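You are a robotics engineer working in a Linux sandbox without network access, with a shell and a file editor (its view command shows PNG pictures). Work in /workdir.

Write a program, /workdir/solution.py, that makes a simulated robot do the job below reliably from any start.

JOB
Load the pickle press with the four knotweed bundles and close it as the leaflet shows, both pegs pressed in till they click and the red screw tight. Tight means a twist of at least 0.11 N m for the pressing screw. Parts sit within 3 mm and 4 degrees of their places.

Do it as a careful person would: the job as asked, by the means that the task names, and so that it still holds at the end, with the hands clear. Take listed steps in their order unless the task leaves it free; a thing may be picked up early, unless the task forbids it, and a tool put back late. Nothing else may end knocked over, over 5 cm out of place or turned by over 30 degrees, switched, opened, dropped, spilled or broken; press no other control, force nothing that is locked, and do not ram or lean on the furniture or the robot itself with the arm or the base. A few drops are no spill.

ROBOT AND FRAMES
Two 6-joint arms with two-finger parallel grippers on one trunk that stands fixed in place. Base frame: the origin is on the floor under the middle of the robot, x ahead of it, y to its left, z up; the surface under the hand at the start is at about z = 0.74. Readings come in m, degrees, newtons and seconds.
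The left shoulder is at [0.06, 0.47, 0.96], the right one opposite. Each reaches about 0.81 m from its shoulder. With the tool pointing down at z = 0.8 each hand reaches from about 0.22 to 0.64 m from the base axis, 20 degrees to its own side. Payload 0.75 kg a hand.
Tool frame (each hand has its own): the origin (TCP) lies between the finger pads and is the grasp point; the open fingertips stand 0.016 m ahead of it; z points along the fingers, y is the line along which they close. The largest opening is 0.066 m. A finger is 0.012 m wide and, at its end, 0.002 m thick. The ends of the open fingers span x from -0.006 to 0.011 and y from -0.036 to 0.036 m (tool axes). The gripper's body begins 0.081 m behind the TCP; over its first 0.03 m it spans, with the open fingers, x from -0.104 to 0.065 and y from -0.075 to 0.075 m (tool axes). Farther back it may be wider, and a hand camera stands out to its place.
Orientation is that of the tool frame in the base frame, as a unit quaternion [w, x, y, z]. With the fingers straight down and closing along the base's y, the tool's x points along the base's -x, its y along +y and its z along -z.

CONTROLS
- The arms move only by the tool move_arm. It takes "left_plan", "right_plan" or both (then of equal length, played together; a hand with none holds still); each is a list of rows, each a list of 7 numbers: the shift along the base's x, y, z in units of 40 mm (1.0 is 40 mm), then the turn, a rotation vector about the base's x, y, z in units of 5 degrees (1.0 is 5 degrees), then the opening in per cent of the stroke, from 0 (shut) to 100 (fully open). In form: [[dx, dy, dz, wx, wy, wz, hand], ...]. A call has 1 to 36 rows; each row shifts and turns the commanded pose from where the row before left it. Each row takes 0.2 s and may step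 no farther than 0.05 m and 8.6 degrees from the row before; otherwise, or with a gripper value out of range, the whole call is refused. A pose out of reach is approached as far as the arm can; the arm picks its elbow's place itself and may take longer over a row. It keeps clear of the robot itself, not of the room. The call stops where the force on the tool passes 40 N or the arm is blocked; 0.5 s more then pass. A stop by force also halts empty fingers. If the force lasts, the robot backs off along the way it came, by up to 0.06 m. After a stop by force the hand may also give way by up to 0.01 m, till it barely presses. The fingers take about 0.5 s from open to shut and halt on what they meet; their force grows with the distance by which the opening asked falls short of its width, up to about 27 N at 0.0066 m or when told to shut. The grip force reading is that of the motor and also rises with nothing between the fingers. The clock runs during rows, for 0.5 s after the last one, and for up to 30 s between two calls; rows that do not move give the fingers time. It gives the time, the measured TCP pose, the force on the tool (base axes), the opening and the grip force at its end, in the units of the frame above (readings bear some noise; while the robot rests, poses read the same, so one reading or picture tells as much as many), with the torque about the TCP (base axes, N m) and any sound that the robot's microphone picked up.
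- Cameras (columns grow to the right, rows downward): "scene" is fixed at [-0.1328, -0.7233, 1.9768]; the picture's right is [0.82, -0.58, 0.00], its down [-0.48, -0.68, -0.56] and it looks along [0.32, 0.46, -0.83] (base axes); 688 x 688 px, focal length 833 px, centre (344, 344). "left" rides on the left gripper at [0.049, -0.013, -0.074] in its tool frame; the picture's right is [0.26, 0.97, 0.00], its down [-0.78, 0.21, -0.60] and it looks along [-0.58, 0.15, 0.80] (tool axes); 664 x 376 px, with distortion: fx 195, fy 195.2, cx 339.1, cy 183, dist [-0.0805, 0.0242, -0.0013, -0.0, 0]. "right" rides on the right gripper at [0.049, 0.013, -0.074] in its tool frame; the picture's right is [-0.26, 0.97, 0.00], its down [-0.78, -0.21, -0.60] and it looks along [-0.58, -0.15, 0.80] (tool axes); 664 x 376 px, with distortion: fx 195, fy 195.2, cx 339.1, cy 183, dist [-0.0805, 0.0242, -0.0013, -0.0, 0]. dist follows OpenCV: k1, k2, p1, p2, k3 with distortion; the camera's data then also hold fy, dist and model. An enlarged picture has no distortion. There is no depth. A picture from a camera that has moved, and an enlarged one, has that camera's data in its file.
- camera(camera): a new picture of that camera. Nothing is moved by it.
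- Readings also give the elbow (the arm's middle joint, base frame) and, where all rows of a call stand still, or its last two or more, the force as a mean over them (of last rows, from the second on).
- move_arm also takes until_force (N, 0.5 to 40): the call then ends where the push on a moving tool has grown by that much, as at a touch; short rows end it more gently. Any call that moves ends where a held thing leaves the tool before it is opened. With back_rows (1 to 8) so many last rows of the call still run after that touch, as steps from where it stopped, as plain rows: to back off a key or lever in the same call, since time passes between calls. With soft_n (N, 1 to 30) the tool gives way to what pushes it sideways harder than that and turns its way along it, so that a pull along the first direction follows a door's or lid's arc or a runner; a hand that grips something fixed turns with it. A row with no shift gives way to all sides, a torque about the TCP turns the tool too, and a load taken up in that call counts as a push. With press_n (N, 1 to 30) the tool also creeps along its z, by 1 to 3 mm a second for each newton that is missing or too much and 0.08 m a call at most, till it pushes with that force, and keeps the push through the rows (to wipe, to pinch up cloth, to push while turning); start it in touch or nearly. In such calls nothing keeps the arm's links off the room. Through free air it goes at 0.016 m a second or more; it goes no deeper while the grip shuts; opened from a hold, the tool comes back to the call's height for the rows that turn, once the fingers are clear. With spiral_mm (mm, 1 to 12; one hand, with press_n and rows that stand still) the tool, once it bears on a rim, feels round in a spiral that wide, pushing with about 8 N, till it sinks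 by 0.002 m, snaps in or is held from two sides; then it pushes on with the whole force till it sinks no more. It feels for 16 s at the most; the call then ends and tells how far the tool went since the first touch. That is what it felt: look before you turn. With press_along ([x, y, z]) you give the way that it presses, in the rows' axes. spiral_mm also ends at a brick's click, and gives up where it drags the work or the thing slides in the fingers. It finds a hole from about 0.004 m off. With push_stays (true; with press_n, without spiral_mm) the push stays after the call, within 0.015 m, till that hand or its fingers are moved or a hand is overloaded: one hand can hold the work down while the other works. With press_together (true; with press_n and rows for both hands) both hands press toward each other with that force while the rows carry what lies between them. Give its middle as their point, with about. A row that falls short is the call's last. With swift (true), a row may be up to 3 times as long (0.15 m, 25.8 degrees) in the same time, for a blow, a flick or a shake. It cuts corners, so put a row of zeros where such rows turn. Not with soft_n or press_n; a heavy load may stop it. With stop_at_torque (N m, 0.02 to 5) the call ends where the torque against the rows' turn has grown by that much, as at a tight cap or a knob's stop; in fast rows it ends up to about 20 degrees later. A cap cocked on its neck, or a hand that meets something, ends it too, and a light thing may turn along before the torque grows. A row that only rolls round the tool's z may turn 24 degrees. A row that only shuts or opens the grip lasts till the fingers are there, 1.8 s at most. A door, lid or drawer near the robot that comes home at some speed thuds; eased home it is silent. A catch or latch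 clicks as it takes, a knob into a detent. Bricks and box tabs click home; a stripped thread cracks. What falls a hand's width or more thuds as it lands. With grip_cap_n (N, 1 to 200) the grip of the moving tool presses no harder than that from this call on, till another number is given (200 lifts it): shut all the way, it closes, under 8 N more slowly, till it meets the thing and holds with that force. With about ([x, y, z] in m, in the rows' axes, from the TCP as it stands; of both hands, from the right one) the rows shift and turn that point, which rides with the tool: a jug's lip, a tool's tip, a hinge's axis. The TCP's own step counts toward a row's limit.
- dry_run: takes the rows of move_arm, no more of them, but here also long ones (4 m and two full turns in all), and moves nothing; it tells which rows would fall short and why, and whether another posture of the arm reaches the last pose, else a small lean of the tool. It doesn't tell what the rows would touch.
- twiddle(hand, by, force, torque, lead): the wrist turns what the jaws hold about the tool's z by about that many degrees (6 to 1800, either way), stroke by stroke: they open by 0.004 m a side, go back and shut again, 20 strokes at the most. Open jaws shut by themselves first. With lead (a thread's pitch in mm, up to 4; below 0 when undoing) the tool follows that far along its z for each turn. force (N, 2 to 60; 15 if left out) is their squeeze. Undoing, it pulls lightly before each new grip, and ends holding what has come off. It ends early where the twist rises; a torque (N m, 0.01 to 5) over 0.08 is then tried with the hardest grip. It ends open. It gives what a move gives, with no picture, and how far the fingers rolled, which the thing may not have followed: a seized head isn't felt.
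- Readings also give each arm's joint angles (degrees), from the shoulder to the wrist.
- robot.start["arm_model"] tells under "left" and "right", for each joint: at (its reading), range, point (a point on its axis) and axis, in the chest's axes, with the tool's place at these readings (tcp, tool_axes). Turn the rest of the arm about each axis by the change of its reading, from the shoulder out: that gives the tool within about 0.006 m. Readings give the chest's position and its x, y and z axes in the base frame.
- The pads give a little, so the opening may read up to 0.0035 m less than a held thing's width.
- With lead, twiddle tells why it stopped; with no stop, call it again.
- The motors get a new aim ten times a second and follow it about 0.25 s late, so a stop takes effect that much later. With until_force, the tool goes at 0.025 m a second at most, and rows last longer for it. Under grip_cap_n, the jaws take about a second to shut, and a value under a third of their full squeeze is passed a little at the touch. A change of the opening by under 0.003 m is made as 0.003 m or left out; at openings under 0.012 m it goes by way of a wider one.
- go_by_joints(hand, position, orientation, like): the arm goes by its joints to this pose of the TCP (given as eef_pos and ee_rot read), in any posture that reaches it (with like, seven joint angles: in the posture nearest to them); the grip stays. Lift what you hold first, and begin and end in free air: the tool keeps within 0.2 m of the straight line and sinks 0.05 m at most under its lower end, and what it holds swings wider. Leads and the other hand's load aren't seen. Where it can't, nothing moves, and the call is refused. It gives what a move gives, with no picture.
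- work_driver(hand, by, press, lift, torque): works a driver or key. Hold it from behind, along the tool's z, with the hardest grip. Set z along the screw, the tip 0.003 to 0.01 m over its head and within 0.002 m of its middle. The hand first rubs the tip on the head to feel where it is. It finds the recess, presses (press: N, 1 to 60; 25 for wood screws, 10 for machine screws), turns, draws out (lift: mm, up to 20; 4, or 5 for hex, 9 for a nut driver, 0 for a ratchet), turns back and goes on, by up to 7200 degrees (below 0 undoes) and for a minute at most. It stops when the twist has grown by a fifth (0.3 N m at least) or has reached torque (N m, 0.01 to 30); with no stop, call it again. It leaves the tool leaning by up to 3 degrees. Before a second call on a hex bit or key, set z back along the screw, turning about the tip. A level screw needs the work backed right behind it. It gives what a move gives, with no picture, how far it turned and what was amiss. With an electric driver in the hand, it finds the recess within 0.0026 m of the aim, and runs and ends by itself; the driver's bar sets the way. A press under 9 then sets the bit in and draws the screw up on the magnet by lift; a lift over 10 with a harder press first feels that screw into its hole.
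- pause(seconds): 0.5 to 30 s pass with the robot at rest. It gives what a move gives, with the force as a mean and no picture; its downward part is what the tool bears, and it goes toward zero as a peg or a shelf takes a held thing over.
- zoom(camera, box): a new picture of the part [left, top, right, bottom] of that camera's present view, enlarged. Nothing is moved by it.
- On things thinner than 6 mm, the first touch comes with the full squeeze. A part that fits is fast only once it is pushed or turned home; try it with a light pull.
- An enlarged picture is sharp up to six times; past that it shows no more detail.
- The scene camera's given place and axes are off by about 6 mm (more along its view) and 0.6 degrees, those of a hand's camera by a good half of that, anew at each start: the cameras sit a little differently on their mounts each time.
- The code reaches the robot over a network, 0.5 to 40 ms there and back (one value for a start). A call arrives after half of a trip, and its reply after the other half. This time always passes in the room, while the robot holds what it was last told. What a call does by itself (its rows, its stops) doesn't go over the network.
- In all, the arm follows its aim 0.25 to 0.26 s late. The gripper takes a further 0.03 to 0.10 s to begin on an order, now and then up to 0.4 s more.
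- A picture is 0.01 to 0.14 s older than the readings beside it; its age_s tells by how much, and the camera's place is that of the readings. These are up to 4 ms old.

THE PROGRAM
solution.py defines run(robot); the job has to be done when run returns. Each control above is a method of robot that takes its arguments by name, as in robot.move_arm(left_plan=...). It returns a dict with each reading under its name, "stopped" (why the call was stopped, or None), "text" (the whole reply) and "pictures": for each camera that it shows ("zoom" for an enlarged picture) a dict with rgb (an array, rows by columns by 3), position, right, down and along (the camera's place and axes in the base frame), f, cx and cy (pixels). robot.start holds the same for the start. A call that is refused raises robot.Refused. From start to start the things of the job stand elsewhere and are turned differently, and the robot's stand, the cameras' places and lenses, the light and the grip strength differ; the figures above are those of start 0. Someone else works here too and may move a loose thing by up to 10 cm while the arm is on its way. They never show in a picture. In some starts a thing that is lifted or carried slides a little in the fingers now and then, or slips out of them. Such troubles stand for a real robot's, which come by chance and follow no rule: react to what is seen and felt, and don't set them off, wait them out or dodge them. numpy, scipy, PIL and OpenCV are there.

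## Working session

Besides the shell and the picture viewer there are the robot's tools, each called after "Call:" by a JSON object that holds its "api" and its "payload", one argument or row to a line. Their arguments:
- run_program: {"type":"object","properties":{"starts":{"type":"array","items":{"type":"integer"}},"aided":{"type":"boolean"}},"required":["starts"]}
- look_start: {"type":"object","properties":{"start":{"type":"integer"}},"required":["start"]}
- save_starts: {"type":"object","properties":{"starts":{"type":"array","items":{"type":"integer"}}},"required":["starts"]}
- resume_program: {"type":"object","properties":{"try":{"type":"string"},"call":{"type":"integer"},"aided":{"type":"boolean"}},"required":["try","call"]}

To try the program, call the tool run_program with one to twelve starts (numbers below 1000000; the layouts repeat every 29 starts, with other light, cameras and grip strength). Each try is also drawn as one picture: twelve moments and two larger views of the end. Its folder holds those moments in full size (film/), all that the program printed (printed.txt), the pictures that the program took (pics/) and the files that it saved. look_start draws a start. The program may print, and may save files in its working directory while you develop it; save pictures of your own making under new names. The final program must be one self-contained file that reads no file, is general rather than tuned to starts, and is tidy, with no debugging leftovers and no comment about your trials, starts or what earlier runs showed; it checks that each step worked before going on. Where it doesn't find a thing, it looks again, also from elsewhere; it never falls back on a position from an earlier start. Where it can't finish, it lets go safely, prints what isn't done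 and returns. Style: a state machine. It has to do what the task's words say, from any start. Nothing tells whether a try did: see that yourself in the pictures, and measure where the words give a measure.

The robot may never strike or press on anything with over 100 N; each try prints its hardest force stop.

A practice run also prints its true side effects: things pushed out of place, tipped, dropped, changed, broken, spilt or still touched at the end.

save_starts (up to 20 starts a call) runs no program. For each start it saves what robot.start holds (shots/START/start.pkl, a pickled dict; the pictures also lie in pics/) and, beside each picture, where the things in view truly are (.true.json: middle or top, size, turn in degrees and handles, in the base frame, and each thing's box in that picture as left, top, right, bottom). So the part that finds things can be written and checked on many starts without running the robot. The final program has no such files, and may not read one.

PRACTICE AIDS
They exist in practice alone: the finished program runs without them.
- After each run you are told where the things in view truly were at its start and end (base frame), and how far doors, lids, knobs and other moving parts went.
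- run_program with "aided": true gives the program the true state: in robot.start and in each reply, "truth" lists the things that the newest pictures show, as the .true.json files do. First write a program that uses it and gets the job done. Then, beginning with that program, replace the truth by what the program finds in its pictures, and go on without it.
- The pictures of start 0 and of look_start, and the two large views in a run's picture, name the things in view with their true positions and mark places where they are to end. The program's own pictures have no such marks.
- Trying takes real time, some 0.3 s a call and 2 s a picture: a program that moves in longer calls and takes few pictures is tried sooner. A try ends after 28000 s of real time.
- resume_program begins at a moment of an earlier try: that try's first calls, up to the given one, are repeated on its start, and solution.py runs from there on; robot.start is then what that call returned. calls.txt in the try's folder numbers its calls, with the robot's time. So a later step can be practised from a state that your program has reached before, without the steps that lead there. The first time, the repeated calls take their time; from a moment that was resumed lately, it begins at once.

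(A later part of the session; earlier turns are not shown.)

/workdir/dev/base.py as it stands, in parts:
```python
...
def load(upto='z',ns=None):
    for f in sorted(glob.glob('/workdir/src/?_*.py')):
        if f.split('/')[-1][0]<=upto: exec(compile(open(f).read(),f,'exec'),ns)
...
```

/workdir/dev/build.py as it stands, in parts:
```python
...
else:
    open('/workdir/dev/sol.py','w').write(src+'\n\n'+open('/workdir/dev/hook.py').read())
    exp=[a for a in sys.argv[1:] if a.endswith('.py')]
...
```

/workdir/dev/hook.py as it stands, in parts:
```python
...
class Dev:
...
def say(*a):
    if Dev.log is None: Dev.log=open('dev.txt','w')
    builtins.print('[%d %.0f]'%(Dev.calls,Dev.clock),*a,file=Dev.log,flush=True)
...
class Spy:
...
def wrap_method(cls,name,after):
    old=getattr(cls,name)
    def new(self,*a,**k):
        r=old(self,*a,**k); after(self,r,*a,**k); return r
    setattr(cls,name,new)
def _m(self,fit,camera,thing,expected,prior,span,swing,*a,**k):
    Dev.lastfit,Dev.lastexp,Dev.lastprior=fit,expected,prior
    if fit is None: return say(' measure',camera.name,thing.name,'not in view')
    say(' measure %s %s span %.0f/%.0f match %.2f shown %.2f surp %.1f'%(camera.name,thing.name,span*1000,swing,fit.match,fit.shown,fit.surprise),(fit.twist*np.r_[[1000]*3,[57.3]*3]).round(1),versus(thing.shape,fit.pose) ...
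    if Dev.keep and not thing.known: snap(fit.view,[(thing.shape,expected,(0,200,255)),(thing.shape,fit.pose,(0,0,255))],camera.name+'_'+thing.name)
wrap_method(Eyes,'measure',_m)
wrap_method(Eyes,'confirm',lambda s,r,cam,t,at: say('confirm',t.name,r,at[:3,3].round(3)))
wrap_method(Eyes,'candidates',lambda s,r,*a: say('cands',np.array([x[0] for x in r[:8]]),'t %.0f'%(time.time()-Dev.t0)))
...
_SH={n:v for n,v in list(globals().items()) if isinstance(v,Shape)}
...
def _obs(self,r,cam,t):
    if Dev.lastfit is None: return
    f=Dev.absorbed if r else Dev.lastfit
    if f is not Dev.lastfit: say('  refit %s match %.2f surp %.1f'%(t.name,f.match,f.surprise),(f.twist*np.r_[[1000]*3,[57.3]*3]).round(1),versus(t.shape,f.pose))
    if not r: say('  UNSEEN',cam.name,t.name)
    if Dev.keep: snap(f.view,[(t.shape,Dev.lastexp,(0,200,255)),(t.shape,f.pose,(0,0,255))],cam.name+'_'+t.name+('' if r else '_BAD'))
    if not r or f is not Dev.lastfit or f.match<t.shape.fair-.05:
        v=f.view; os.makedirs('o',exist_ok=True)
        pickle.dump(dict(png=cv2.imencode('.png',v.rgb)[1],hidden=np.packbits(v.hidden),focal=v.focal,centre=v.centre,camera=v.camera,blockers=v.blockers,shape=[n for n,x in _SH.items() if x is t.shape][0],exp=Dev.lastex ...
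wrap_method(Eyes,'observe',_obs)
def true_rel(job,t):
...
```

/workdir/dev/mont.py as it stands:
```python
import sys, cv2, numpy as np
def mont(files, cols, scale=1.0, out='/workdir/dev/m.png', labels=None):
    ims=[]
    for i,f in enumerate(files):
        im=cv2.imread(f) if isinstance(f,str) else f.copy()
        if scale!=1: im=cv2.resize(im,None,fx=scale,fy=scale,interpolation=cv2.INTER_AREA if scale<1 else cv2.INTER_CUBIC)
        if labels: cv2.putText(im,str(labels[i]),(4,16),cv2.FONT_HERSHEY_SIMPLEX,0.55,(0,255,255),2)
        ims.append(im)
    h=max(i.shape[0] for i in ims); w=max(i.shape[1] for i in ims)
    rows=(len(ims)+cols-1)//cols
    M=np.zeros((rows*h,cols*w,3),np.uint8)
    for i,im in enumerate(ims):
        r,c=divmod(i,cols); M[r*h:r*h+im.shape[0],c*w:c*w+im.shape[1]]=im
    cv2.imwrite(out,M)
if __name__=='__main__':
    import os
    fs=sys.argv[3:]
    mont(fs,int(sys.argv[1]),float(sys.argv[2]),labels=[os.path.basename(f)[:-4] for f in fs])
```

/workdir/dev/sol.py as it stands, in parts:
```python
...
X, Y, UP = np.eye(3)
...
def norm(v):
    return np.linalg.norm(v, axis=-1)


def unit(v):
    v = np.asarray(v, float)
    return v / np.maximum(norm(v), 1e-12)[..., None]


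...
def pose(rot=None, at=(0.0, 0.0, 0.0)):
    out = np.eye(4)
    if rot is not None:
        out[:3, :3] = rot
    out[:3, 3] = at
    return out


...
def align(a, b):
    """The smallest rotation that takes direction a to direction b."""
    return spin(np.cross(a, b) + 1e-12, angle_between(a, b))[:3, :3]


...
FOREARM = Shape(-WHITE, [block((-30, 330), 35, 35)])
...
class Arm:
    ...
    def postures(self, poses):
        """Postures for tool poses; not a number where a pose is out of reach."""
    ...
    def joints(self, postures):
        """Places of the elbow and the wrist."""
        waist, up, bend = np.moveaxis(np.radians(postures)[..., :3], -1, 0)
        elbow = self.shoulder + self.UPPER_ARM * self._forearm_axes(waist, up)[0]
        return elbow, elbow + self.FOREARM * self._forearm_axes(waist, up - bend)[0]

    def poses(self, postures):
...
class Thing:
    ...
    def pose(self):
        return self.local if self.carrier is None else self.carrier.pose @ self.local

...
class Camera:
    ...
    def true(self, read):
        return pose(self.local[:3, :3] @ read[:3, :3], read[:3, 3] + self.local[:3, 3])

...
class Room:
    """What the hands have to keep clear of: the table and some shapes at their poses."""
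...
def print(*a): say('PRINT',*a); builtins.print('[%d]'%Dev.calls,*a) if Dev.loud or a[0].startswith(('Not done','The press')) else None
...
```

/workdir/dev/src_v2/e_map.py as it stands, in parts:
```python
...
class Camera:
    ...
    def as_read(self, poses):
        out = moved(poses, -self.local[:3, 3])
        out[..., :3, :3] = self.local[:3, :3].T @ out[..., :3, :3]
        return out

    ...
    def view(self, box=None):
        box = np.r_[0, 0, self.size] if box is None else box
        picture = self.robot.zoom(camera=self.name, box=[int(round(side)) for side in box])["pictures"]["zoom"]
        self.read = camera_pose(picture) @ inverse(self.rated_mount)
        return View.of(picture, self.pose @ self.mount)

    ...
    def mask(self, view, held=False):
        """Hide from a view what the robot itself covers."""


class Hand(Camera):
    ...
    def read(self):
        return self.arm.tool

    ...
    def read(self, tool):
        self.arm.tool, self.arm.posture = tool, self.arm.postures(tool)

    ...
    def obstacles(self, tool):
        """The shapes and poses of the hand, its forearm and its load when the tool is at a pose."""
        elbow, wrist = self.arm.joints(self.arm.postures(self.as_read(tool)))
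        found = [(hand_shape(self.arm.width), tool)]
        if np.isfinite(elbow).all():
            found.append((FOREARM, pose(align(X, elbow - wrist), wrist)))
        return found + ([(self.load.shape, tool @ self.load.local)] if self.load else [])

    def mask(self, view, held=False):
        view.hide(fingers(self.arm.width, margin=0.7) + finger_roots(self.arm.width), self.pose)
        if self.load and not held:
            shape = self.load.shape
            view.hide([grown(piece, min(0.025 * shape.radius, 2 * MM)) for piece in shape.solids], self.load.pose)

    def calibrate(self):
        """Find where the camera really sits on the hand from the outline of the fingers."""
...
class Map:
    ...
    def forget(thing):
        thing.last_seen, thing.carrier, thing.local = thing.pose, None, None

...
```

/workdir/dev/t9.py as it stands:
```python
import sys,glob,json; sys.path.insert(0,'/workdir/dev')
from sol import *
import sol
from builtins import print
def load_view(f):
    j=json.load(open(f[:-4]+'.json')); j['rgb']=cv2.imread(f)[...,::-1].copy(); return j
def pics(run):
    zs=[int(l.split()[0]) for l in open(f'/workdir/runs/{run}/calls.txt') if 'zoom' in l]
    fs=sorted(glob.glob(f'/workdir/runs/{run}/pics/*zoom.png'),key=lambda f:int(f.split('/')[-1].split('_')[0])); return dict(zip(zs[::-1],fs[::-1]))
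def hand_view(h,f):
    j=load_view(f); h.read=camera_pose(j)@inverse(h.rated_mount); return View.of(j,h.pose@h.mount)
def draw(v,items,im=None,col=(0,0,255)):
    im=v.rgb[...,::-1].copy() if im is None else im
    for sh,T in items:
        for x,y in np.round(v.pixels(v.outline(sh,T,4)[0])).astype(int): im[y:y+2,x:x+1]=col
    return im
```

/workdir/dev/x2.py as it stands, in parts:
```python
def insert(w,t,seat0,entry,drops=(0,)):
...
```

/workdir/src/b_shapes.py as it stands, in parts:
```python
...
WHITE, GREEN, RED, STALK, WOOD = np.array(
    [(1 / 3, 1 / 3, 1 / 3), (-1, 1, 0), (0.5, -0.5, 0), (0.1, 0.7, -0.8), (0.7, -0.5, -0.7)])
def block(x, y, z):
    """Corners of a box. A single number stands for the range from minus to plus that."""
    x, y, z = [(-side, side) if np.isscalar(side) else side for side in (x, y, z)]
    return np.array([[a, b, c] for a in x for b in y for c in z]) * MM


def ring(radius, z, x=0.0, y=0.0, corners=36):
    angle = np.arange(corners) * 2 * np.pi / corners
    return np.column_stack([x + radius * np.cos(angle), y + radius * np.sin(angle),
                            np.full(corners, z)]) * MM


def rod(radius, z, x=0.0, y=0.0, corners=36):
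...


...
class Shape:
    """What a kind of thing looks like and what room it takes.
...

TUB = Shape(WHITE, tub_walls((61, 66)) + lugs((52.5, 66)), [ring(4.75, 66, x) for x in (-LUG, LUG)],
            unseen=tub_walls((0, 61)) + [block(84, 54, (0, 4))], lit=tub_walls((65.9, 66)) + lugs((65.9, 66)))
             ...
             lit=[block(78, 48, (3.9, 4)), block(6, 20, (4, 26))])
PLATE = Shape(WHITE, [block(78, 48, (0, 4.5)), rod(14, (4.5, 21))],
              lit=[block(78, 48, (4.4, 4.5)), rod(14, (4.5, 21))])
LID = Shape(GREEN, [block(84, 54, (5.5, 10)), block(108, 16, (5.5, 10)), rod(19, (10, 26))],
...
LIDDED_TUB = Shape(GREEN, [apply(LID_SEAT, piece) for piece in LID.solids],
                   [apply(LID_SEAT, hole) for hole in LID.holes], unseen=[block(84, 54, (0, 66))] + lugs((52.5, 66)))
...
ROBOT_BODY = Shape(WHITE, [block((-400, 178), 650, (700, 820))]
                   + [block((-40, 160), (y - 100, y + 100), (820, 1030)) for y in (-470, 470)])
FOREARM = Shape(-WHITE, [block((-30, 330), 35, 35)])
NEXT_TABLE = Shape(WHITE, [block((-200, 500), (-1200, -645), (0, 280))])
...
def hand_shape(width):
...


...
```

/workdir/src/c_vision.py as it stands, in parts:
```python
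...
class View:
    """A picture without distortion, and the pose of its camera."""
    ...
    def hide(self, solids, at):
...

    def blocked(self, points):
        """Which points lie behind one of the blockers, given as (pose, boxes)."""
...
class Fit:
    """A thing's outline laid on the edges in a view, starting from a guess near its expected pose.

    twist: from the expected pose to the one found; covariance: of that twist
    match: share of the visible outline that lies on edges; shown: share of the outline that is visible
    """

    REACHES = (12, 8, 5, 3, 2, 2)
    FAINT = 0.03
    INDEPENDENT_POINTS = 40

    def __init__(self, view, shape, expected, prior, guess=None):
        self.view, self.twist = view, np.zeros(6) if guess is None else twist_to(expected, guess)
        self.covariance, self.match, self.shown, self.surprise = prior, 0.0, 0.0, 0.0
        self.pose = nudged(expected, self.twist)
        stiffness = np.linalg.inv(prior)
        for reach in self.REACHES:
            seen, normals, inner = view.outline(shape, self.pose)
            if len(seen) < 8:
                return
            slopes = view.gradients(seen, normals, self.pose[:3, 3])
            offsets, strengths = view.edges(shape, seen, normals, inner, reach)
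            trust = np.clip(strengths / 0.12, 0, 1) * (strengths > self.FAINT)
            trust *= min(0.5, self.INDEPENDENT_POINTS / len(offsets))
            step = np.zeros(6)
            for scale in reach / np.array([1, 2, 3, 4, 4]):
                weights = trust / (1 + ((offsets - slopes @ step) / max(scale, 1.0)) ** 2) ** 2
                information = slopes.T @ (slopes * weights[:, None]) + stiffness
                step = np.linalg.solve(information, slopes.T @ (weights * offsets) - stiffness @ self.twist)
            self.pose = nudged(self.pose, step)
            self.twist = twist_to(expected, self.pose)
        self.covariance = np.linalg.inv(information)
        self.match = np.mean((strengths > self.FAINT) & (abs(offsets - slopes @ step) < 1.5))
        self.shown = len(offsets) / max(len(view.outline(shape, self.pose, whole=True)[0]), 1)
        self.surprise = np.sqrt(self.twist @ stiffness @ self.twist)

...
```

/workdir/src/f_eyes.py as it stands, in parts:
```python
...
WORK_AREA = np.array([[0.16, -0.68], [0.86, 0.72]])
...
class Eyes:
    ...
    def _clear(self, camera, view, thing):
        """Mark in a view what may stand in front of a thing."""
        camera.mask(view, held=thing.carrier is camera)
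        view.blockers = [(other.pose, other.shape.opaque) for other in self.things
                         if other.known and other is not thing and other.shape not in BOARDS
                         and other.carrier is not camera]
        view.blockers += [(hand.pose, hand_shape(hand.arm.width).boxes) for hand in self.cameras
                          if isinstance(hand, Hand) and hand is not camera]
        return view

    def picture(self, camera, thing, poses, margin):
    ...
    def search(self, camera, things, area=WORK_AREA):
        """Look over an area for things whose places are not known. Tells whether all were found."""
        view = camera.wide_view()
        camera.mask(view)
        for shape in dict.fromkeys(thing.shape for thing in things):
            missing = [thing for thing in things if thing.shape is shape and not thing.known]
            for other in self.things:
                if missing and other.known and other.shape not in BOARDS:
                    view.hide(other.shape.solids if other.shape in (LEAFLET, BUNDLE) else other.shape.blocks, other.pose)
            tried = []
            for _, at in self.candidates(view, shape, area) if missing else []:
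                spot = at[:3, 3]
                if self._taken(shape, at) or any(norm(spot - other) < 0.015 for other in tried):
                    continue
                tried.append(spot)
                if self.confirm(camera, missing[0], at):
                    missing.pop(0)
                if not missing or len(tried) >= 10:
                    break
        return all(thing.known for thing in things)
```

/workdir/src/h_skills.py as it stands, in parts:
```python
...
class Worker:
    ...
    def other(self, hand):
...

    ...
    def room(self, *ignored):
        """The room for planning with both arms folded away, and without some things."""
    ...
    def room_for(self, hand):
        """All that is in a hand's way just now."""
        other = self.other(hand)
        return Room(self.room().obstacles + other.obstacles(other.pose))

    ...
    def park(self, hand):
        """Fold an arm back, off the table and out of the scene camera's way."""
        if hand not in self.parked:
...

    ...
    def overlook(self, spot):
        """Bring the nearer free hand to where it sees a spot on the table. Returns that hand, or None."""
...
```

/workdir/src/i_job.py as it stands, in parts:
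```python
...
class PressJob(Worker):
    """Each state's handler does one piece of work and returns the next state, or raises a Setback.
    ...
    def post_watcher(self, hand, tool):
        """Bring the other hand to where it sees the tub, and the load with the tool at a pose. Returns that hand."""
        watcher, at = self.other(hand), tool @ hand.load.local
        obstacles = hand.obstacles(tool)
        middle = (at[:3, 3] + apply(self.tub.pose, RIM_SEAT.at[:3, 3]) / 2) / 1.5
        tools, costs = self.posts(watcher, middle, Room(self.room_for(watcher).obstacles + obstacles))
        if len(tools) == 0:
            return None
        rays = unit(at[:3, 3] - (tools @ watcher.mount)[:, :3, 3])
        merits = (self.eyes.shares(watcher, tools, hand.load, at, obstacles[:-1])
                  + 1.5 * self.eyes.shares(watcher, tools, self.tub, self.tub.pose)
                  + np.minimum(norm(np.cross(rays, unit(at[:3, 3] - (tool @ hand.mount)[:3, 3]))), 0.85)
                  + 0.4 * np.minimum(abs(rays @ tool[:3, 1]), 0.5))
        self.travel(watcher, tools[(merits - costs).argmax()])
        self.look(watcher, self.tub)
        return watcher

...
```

View /workdir/dev/m.png

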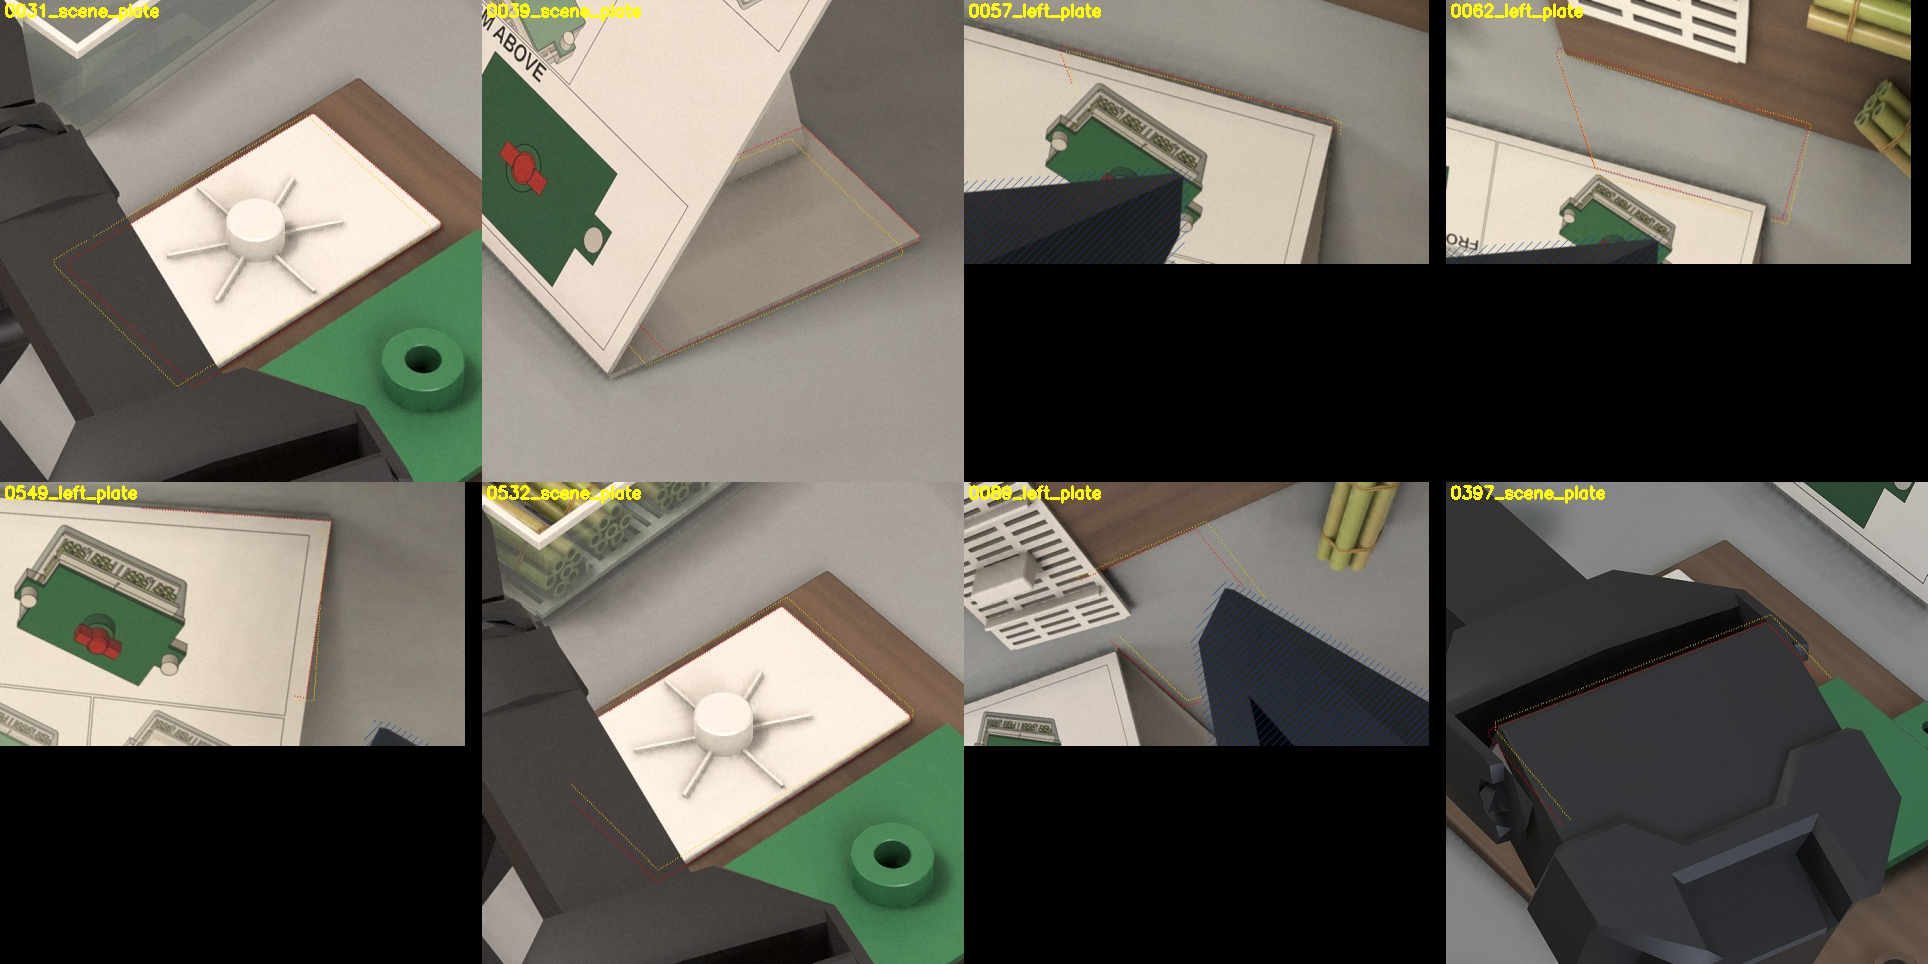

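```bash
cd /workdir; awk -F'[][ ]' '$2>=40 && $2<=56' runs/044_start2/dev.txt | grep -v "measure\|confirm" | cut -c1-170; echo; awk -F'[][ ]' '$2>=8 && $2<=104' runs/044_start12/dev.txt | grep -v "measure\|False\|grip" | cut -c1-150; cat > /tmp/a.py <<'EOF'
import sys; sys.path.insert(0,'/workdir/dev')
from u1 import *
ims=[]
for run in ('044_start12','044_start2','044_start1'):
    P=pics(run); k=[c for c in sorted(P) if abs(load_view(P[c])['f']-900)<200 and load_view(P[c])['rgb'].shape[0]>600][0]
    ims.append(cv2.imread(P[k])[:660,:660])
cv2.imwrite('/workdir/dev/m.png',np.hstack(ims))
EOF
python3 /tmp/a.py
```

```text
[40 12] cands [0.58 0.3 ] t 53
[41 12] cands [0.47 0.35 0.32 0.32 0.29] t 59
[45 12] cands [0.59 0.56 0.44 0.41 0.37 0.37 0.36 0.35] t 68
[48 43] travel left [0.4  0.42 0.95] q [ -8.  96. 124.  -1.  29.   1.] bias [0. 0. 0. 0. 0. 0.]
[53 43] cands [0.4  0.4  0.4  0.39 0.39 0.39 0.38 0.37] t 75

[8 4] calib right True [-1.07  2.62  1.57 -0.1  -0.19  0.04]
[9 8] travel left [0.09 0.24 1.  ] q [-82. 102. 113.  -1.  79.  -2.] bias [0. 0. 0. 0. 0. 0.]
[10 12] travel right [ 0.09 -0.24  1.  ] q [ 82. 102. 113.   1.  79.   2.] bias [0. 0. 0. 0. 0. 0.]
[15 12] cands [0.43 0.43 0.43 0.41 0.4  0.39 0.39 0.38] t 10
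[16 12] confirm leaflet True [0.27 0.66 0.74]
[16 12] cands [0.39 0.39 0.36 0.36 0.33 0.33 0.32 0.32] t 11
[24 12] confirm bundle board True [0.38 0.39 0.74]
[24 12] cands [0.51 0.37 0.37 0.34 0.34 0.33 0.32 0.3 ] t 17
[25 12] confirm press board True [ 0.4  -0.19  0.74]
[25 12] cands [] t 23
[25 12] cands [] t 25
[25 12] cands [0.41 0.41 0.4  0.37 0.36 0.34 0.34 0.34] t 27
[35 12] cands [0.41 0.4  0.4  0.37 0.36 0.35 0.34 0.34] t 40
[45 12] cands [0.59 0.32] t 55
[46 12] confirm screw True [ 0.49 -0.41  0.76]
[46 12] cands [0.4  0.38 0.37 0.35 0.32] t 60
[48 12] confirm bundle True [0.29 0.49 0.76]
[49 12] confirm bundle True [0.37 0.46 0.76]
[50 12] confirm bundle True [0.42 0.45 0.76]
[50 12] cands [0.71 0.51 0.48 0.41 0.41 0.4  0.39 0.39] t 69
[51 12] confirm peg True [ 0.36 -0.34  0.75]
[61 42] travel left [0.4  0.42 0.95] q [ -7.  96. 124.  -2.  30.   3.] bias [0. 0. 0. 0. 0. 0.]
[66 42] cands [] t 85
[66 42] cands [] t 87
[66 42] cands [0.41 0.4  0.38 0.37 0.36 0.34 0.33 0.33] t 88
[67 42] confirm grid True [0.49 0.28 0.74]
[67 42] cands [0.36 0.34 0.33 0.33 0.32 0.28] t 92
[73 42] cands [0.48 0.36 0.33 0.32 0.29 0.28] t 101
[74 42] confirm bundle True [0.53 0.48 0.76]
[74 42] cands [0.36 0.35 0.33 0.33 0.31 0.31 0.3  0.29] t 103
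[79 42] confirm peg True [0.66 0.18 0.75]
[80 59] travel left [0.29 0.49 0.98] q [ 21. 106. 120. -21.  72.  80.] bias [-0.3  0.3 -6.6 -1.1 -0.3  0. ]
[85 59] cands [] t 113
[85 59] cands [] t 114
[85 59] cands [0.44 0.35 0.32 0.32 0.3  0.3  0.29 0.28] t 115
[89 59] confirm plate True [0.58 0.37 0.74]
[90 69] travel left [0.32 0.17 0.95] q [-50.  85. 112.   1.  31.   0.] bias [ 0.1  0.2 -7.7 -1.3  0.7  0.1]
[95 69] cands [0.45 0.36 0.3  0.29 0.29] t 126
[96 69] confirm tub True [0.41 0.1  0.74]
[96 69] cands [] t 130
[97 78] travel left [0.09 0.24 1.  ] q [-82. 102. 113.  -1.  79.  -2.] bias [ 0.1 -0.2 -2.8  1.   0.5 -0. ]
[98 82] travel right [ 0.41 -0.35  0.95] q [ 18.  91. 120.   3.  29.  -3.] bias [0. 0. 0. 0. 0. 0.]
[103 82] cands [0.44 0.31 0.28] t 136
[104 82] confirm lid True [ 0.42 -0.2   0.74]
[104 82] STATE TUB t 137 cpu 54
[104 82] EFFORTS 47.3 33.3 [0.35 0.11] 141.0 now [0.42 0.1 ] 89.0 89
[104 82] direct 0.4
```

View /workdir/dev/m.png

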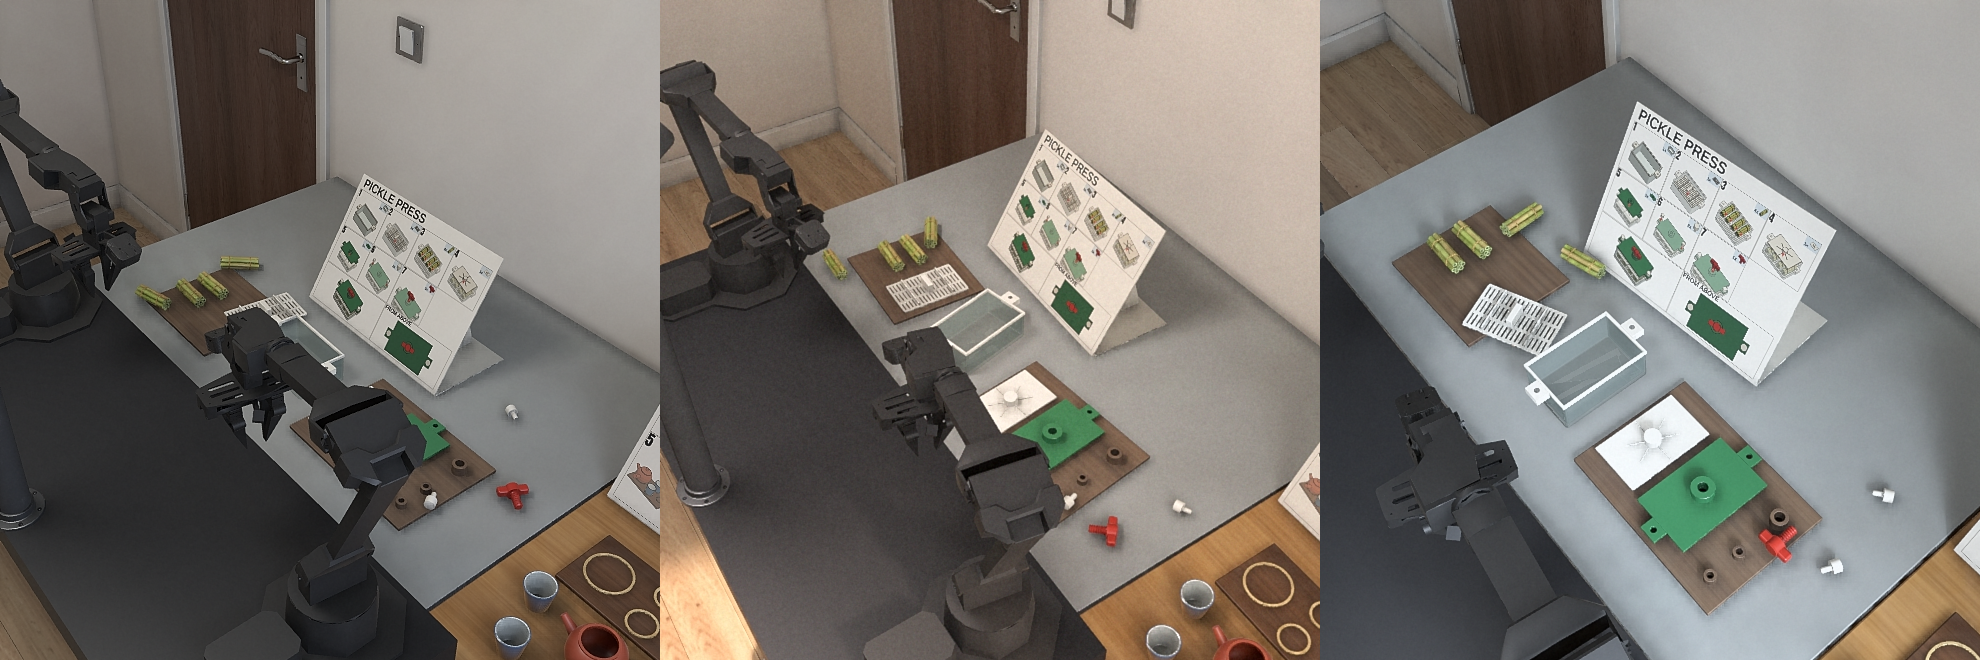

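```bash
cd /workdir; cat > /tmp/a.py <<'EOF'
import sys; sys.path.insert(0,'/workdir/dev')
from t9 import *
C=[];Lf=[];pts={}
for s in range(29):
    f=glob.glob(f'/workdir/shots/{s}/pics/*scene.json')[0]; j=json.load(open(f)); C.append(j['position'])
    T=json.load(open(f[:-5]+'.true.json')); T=T if isinstance(T,list) else list(T.values())[0]
    for t in T:
        pts.setdefault(t['name'],[]).append(t['centre'])
        if 'press leaflet' in t['name']: Lf.append(np.r_[s,t['centre'],t['size'],t['yaw']])
C=np.array(C); print(C.min(0),C.max(0),C[[12,2,1]]); Lf=np.array(Lf); print(len(Lf),Lf.min(0),Lf.max(0)); print(Lf[Lf[:,0]==12])
for k,v in pts.items():
    if k in sol.KIND: print(k,len(v),np.min(v,0),np.max(v,0))
grid=np.array([[x,y,.75] for x in np.arange(.24,.7,.02) for y in np.arange(-.6,.6,.02)])
sh=np.array([.06,-.47,.96])
class A(Arm):
    def __init__(s): s.shoulder=sh
a=A()
for q in ([82,102,113,0,79,0],[90,70,100,0,60,0],[-90,102,113,0,79,0],[-90,75,100,0,65,0],[-90,60,85,0,65,0],[-70,60,85,0,65,0],[-45,70,95,0,65,0],[-110,70,95,0,65,0],[0,140,150,0,80,0],[90,140,150,0,80,0]):
    q=np.array(q,float); e,w=a.joints(q); T=a.poses(q)
    bl=[(pose(align(X,e-sh),sh),np.array([[[-.04,-.05,-.05],[.35,.05,.05]]])),(pose(align(X,e-w),w),FOREARM.boxes),(T,hand_shape(.066).boxes)]
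    r=[]
    for c in C:
        v=View(np.zeros((9,9,3),np.uint8),1,(0,0),pose(at=c)); v.blockers=bl; r.append(v.blocked(grid).mean())
    print(q,T[:3,3],'mean %.2f max %.2f'%(np.mean(r),np.max(r)))
EOF
python3 /tmp/a.py; grep -m3 leaflet runs/044_start12/dev.txt | cut -c1-170; grep -h "measure scene leaflet" runs/04[34]*/dev.txt | cut -c1-120; python3 dev/mont.py 3 0.8 runs/044_start12/v/0016* shots/12/pics/000_right.png  shots/12/pics/000_left.png
```

```text
[16 12]  measure scene leaflet span 37/4 match 0.62 shown 0.53 surp 1.0 [ 3.4 14.  -4.1 -0.7 -0.2 -1.2] err [-407.6  596.3   -4.6] yaw -12.0
[16 12] confirm leaflet True [0.27 0.66 0.74]
[16 12]  measure scene leaflet span 37/4 match 0.98 shown 1.00 surp 1.1 [-2.4 -3.3  9.   0.6  0.3  0.8] err [-99.9   2.3
[16 12]  measure scene leaflet span 37/4 match 1.00 shown 0.98 surp 0.6 [ 2.9 -9.9  2.3 -0.4  0.1  0.1] err [-83.6   2.7
[16 12]  measure scene leaflet span 37/4 match 0.97 shown 1.00 surp 1.1 [-2.5 -3.5  9.2  0.6  0.3  0.8] err [-100.1    2
[16 12]  measure scene leaflet span 37/4 match 0.62 shown 0.53 surp 1.0 [ 3.4 14.  -4.1 -0.7 -0.2 -1.2] err [-407.6  596
[16 12]  measure scene leaflet span 37/4 match 0.54 shown 0.89 surp 0.4 [-17.3  10.6   1.    0.2   0.    2.9] err [-263.
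[17 12]  measure scene leaflet span 37/4 match 1.00 shown 1.00 surp 1.0 [ 7.7  5.1 -3.3  0.3  0.7  2.6] err [-89.8   3.6
[16 12]  measure scene leaflet span 37/4 match 1.00 shown 0.98 surp 0.6 [ 2.9 -9.9  2.3 -0.4  0.1  0.1] err [-83.6   2.6Traceback (most recent call last):
  File "/tmp/a.py", line 7, in <module>
    for t in T:
             ^
TypeError: 'float' object is not iterable
```

```bash
cd /workdir; sed -i 's/else list(T.values())\[0\]/else [v for v in T.values() if isinstance(v,list) and v and isinstance(v[0],dict)][0]/' /tmp/a.py; python3 /tmp/a.py
```

```text
[-0.57 -1.24  1.47] [0.24 1.65 2.25] [[-0.44 -1.12  1.97]
 [-0.31 -1.08  2.12]
 [-0.02 -0.73  1.99]]
19 [  0.     0.63  -0.02   0.87   0.42   0.19   0.27 -95.  ] [ 27.     0.78   0.19   0.87   0.42   0.19   0.27 -84.  ]
[[ 12.     0.68   0.08   0.87   0.42   0.19   0.27 -91.  ]]
pickle press tub 29 [ 0.36 -0.05  0.77] [0.51 0.17 0.77]
drain grid 29 [0.36 0.12 0.76] [0.55 0.37 0.76]
knotweed bundle 116 [0.27 0.1  0.75] [0.74 0.58 0.76]
pressing plate 29 [ 0.35 -0.46  0.76] [ 0.52 -0.03  0.76]
pickle press lid 29 [ 0.36 -0.36  0.76] [ 0.5  -0.15  0.76]
locking peg 57 [ 0.27 -0.54  0.75] [ 0.74 -0.01  0.76]
pressing screw 29 [ 0.31 -0.57  0.75] [ 0.67 -0.28  0.76]
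knotweed bundle board 29 [0.36 0.23 0.74] [0.51 0.43 0.74]
pickle press board 29 [ 0.36 -0.34  0.75] [ 0.5  -0.13  0.75]
pickle press leaflet 19 [ 0.63 -0.02  0.87] [0.78 0.19 0.87]
[ 82. 102. 113.   0.  79.   0.] [ 0.09 -0.24  1.  ] mean 0.04 max 0.33
[ 90.  70. 100.   0.  60.   0.] [ 0.06 -0.11  0.9 ] mean 0.03 max 0.28
[-90. 102. 113.   0.  79.   0.] [ 0.06 -0.7   1.  ] mean 0.04 max 0.38
[-90.  75. 100.   0.  65.   0.] [ 0.06 -0.82  0.93] mean 0.02 max 0.23
[-90.  60.  85.   0.  65.   0.] [ 0.06 -0.89  0.9 ] mean 0.02 max 0.17
[-70.  60.  85.   0.  65.   0.] [ 0.21 -0.87  0.9 ] mean 0.03 max 0.22
[-45.  70.  95.   0.  65.   0.] [ 0.33 -0.74  0.92] mean 0.05 max 0.31
[-110.   70.   95.    0.   65.    0.] [-0.07 -0.82  0.92] mean 0.01 max 0.13
[  0. 140. 150.   0.  80.   0.] [ 0.12 -0.47  0.9 ] mean 0.02 max 0.12
[ 90. 140. 150.   0.  80.   0.] [ 0.06 -0.41  0.9 ] mean 0.01 max 0.16
```

```bash
cd /workdir; python3 - <<'EOF'
p='src/b_shapes.py'; s=open(p).read()
s=s.replace('''TUB = Shape(WHITE, tub_walls''','''def knob_top():
    return np.array([(point, unit(np.cross(point, UP)), UP) for point in ring(14, 21, corners=20)])


TUB = Shape(WHITE, tub_walls''')
s=s.replace('''PLATE = Shape(WHITE, [block(78, 48, (0, 4.5)), rod(14, (4.5, 21))],
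''','''PLATE = Shape(WHITE, [block(78, 48, (0, 4.5)), rod(14, (4.5, 21))], marks=knob_top(),
''')
s=s.replace('''FOREARM = Shape(-WHITE, [block((-30, 330), 35, 35)])''','''LIMB = Shape(-WHITE, [block((-40, 340), 42, 42)])''')
open(p,'w').write(s)
p='src/c_vision.py'; s=open(p).read()
s=s.replace('''    match: share of the visible outline that lies on edges; shown: share of the outline that is visible
''','''    match: share of the visible outline that lies on edges; shown: share of the outline that is visible
    marked: the match of its holes and marks alone; crisp: the share that lies on strong edges
''')
s=s.replace('''        self.covariance, self.match, self.shown, self.surprise = prior, 0.0, 0.0, 0.0
''','''        self.covariance, self.surprise = prior, 0.0
        self.match = self.marked = self.crisp = self.shown = 0.0
''')
s=s.replace('''        self.match = np.mean((strengths > self.FAINT) & (abs(offsets - slopes @ step) < 1.5))
''','''        strengths = strengths * (abs(offsets - slopes @ step) < 1.5)
        self.match, self.crisp = np.mean(strengths > self.FAINT), np.mean(strengths > 3 * self.FAINT)
        self.marked = np.sum(strengths[inner] > self.FAINT) / max(inner.sum(), 8)
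''')
open(p,'w').write(s)
p='src/e_map.py'; s=open(p).read()
s=s.replace('''        """The shapes and poses of the hand, its forearm and its load when the tool is at a pose."""
        elbow, wrist = self.arm.joints(self.arm.postures(self.as_read(tool)))
        found = [(hand_shape(self.arm.width), tool)]
        if np.isfinite(elbow).all():
            found.append((FOREARM, pose(align(X, elbow - wrist), wrist)))
        return found + ([(self.load.shape, tool @ self.load.local)] if self.load else [])
''','''        """The shapes and poses of the hand and its arm when the tool is at a pose."""
        elbow, wrist = self.arm.joints(self.arm.postures(self.as_read(tool)))
        ends = (wrist, self.arm.shoulder) if np.isfinite(elbow).all() else ()
        return [(hand_shape(self.arm.width), tool)] + [(LIMB, pose(align(X, elbow - end), end)) for end in ends]

    def burden(self, tool):
        return [(self.load.shape, tool @ self.load.local)] if self.load else []
''')
open(p,'w').write(s)
p='src/h_skills.py'; s=open(p).read()
s=s.replace("return Room(self.room().obstacles + other.obstacles(other.pose))","return Room(self.room().obstacles + other.obstacles(other.pose) + other.burden(other.pose))")
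open(p,'w').write(s)
p='src/i_job.py'; s=open(p).read()
s=s.replace("Room(self.room_for(watcher).obstacles + obstacles))","Room(self.room_for(watcher).obstacles + obstacles + hand.burden(tool)))")
s=s.replace("hand.load, at, obstacles[:-1])","hand.load, at, obstacles)")
open(p,'w').write(s)
p='src/f_eyes.py'; s=open(p).read()
s=s.replace('''        view.blockers += [(hand.pose, hand_shape(hand.arm.width).boxes) for hand in self.cameras
                          if isinstance(hand, Hand) and hand is not camera]
        return view
''','''        view.blockers += [(at, shape.boxes) for shape, at in self._robot_parts(camera)]
        return view

    def _robot_parts(self, camera):
        """The shapes and poses of the parts of the robot that may come between a camera and the table."""
        return [(ROBOT_BODY, np.eye(4))] + [part for hand in self.cameras if isinstance(hand, Hand) and hand is not camera
                                            for part in hand.obstacles(hand.pose)]
''')
s=s.replace('''        camera.mask(view)
        for shape in dict''','''        camera.mask(view)
        for shape, at in self._robot_parts(camera):
            view.hide(shape.solids, at)
        for shape in dict''')
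open(p,'w').write(s)
p='dev/hook.py'; s=open(p).read()
s=s.replace("wrap_method(Eyes,'confirm',lambda s,r,cam,t,at: say('confirm',t.name,r,at[:3,3].round(3)))","""def dump(name,v,shape,**k):
    os.makedirs('o',exist_ok=True)
    pickle.dump(dict(png=cv2.imencode('.png',v.rgb)[1],hidden=np.packbits(v.hidden),focal=v.focal,centre=v.centre,camera=v.camera,blockers=v.blockers,shape=[n for n,x in _SH.items() if x is shape][0],exp=Dev.lastexp,prior=Dev.lastprior,truth=Dev.truth.get(TUB if shape is LIDDED_TUB else shape),**k),open('o/%04d_%s.pkl'%(Dev.calls,name.replace(' ','_')),'wb'))
def _cf(s,r,cam,t,at):
    say('confirm',t.name,r,at[:3,3].round(3))
    if Dev.lastfit is not None and Dev.lastfit.match>.5: dump('c_%s_%s'%(cam.name,t.name),Dev.lastfit.view,t.shape,found=Dev.lastfit.pose,result=r)
wrap_method(Eyes,'confirm',_cf)""")
import re
a=s.index("        v=f.view; os.makedirs('o'"); b=s.index("wrap_method(Eyes,'observe'")
s=s[:a]+"        dump(cam.name+'_'+t.name,f.view,t.shape,tool=t.carrier.pose if isinstance(t.carrier,Hand) else None)\n"+s[b:]
s=s.replace("match %.2f shown %.2f surp %.1f'%(camera.name,thing.name,span*1000,swing,fit.match,fit.shown,fit.surprise)","match %.2f mk %.2f cr %.2f shown %.2f surp %.1f'%(camera.name,thing.name,span*1000,swing,fit.match,fit.marked,fit.crisp,fit.shown,fit.surprise)")
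open(p,'w').write(s)
EOF
cat > dev/x9.py <<'EOF'
def run(robot):
    robot=Spy(robot); job=PressJob(robot)
    for h in job.hands: h.calibrate()
    for h in job.hands: job.park(h)
    job.eyes.search(job.scene,job.things)
    say('MISSING',[t.name for t in job.things if not t.known])
    for spot in np.array([(0.55,-0.3),(0.36,-0.4),(0.42,0.05),(0.5,0.4)]):
        try:
            h=job.overlook(spot)
            if not h: continue
            parts=[t for t in job.things[3:] if not t.known or norm(t.pose[:2,3]-spot)<.3]
            for t in parts:
                if t.known: job.map.forget(t)
            parts=[t for t in job.things if not t.known]
            job.eyes.search(h,parts,np.clip([spot-.22,spot+.22],*WORK_AREA))
        except Setback as e: say('PRINT',e)
    say('END t %.0f cpu %.0f'%(time.time()-Dev.t0,time.process_time()))
EOF
python3 dev/build.py dev/x9.py
```

```text
(no output)
```

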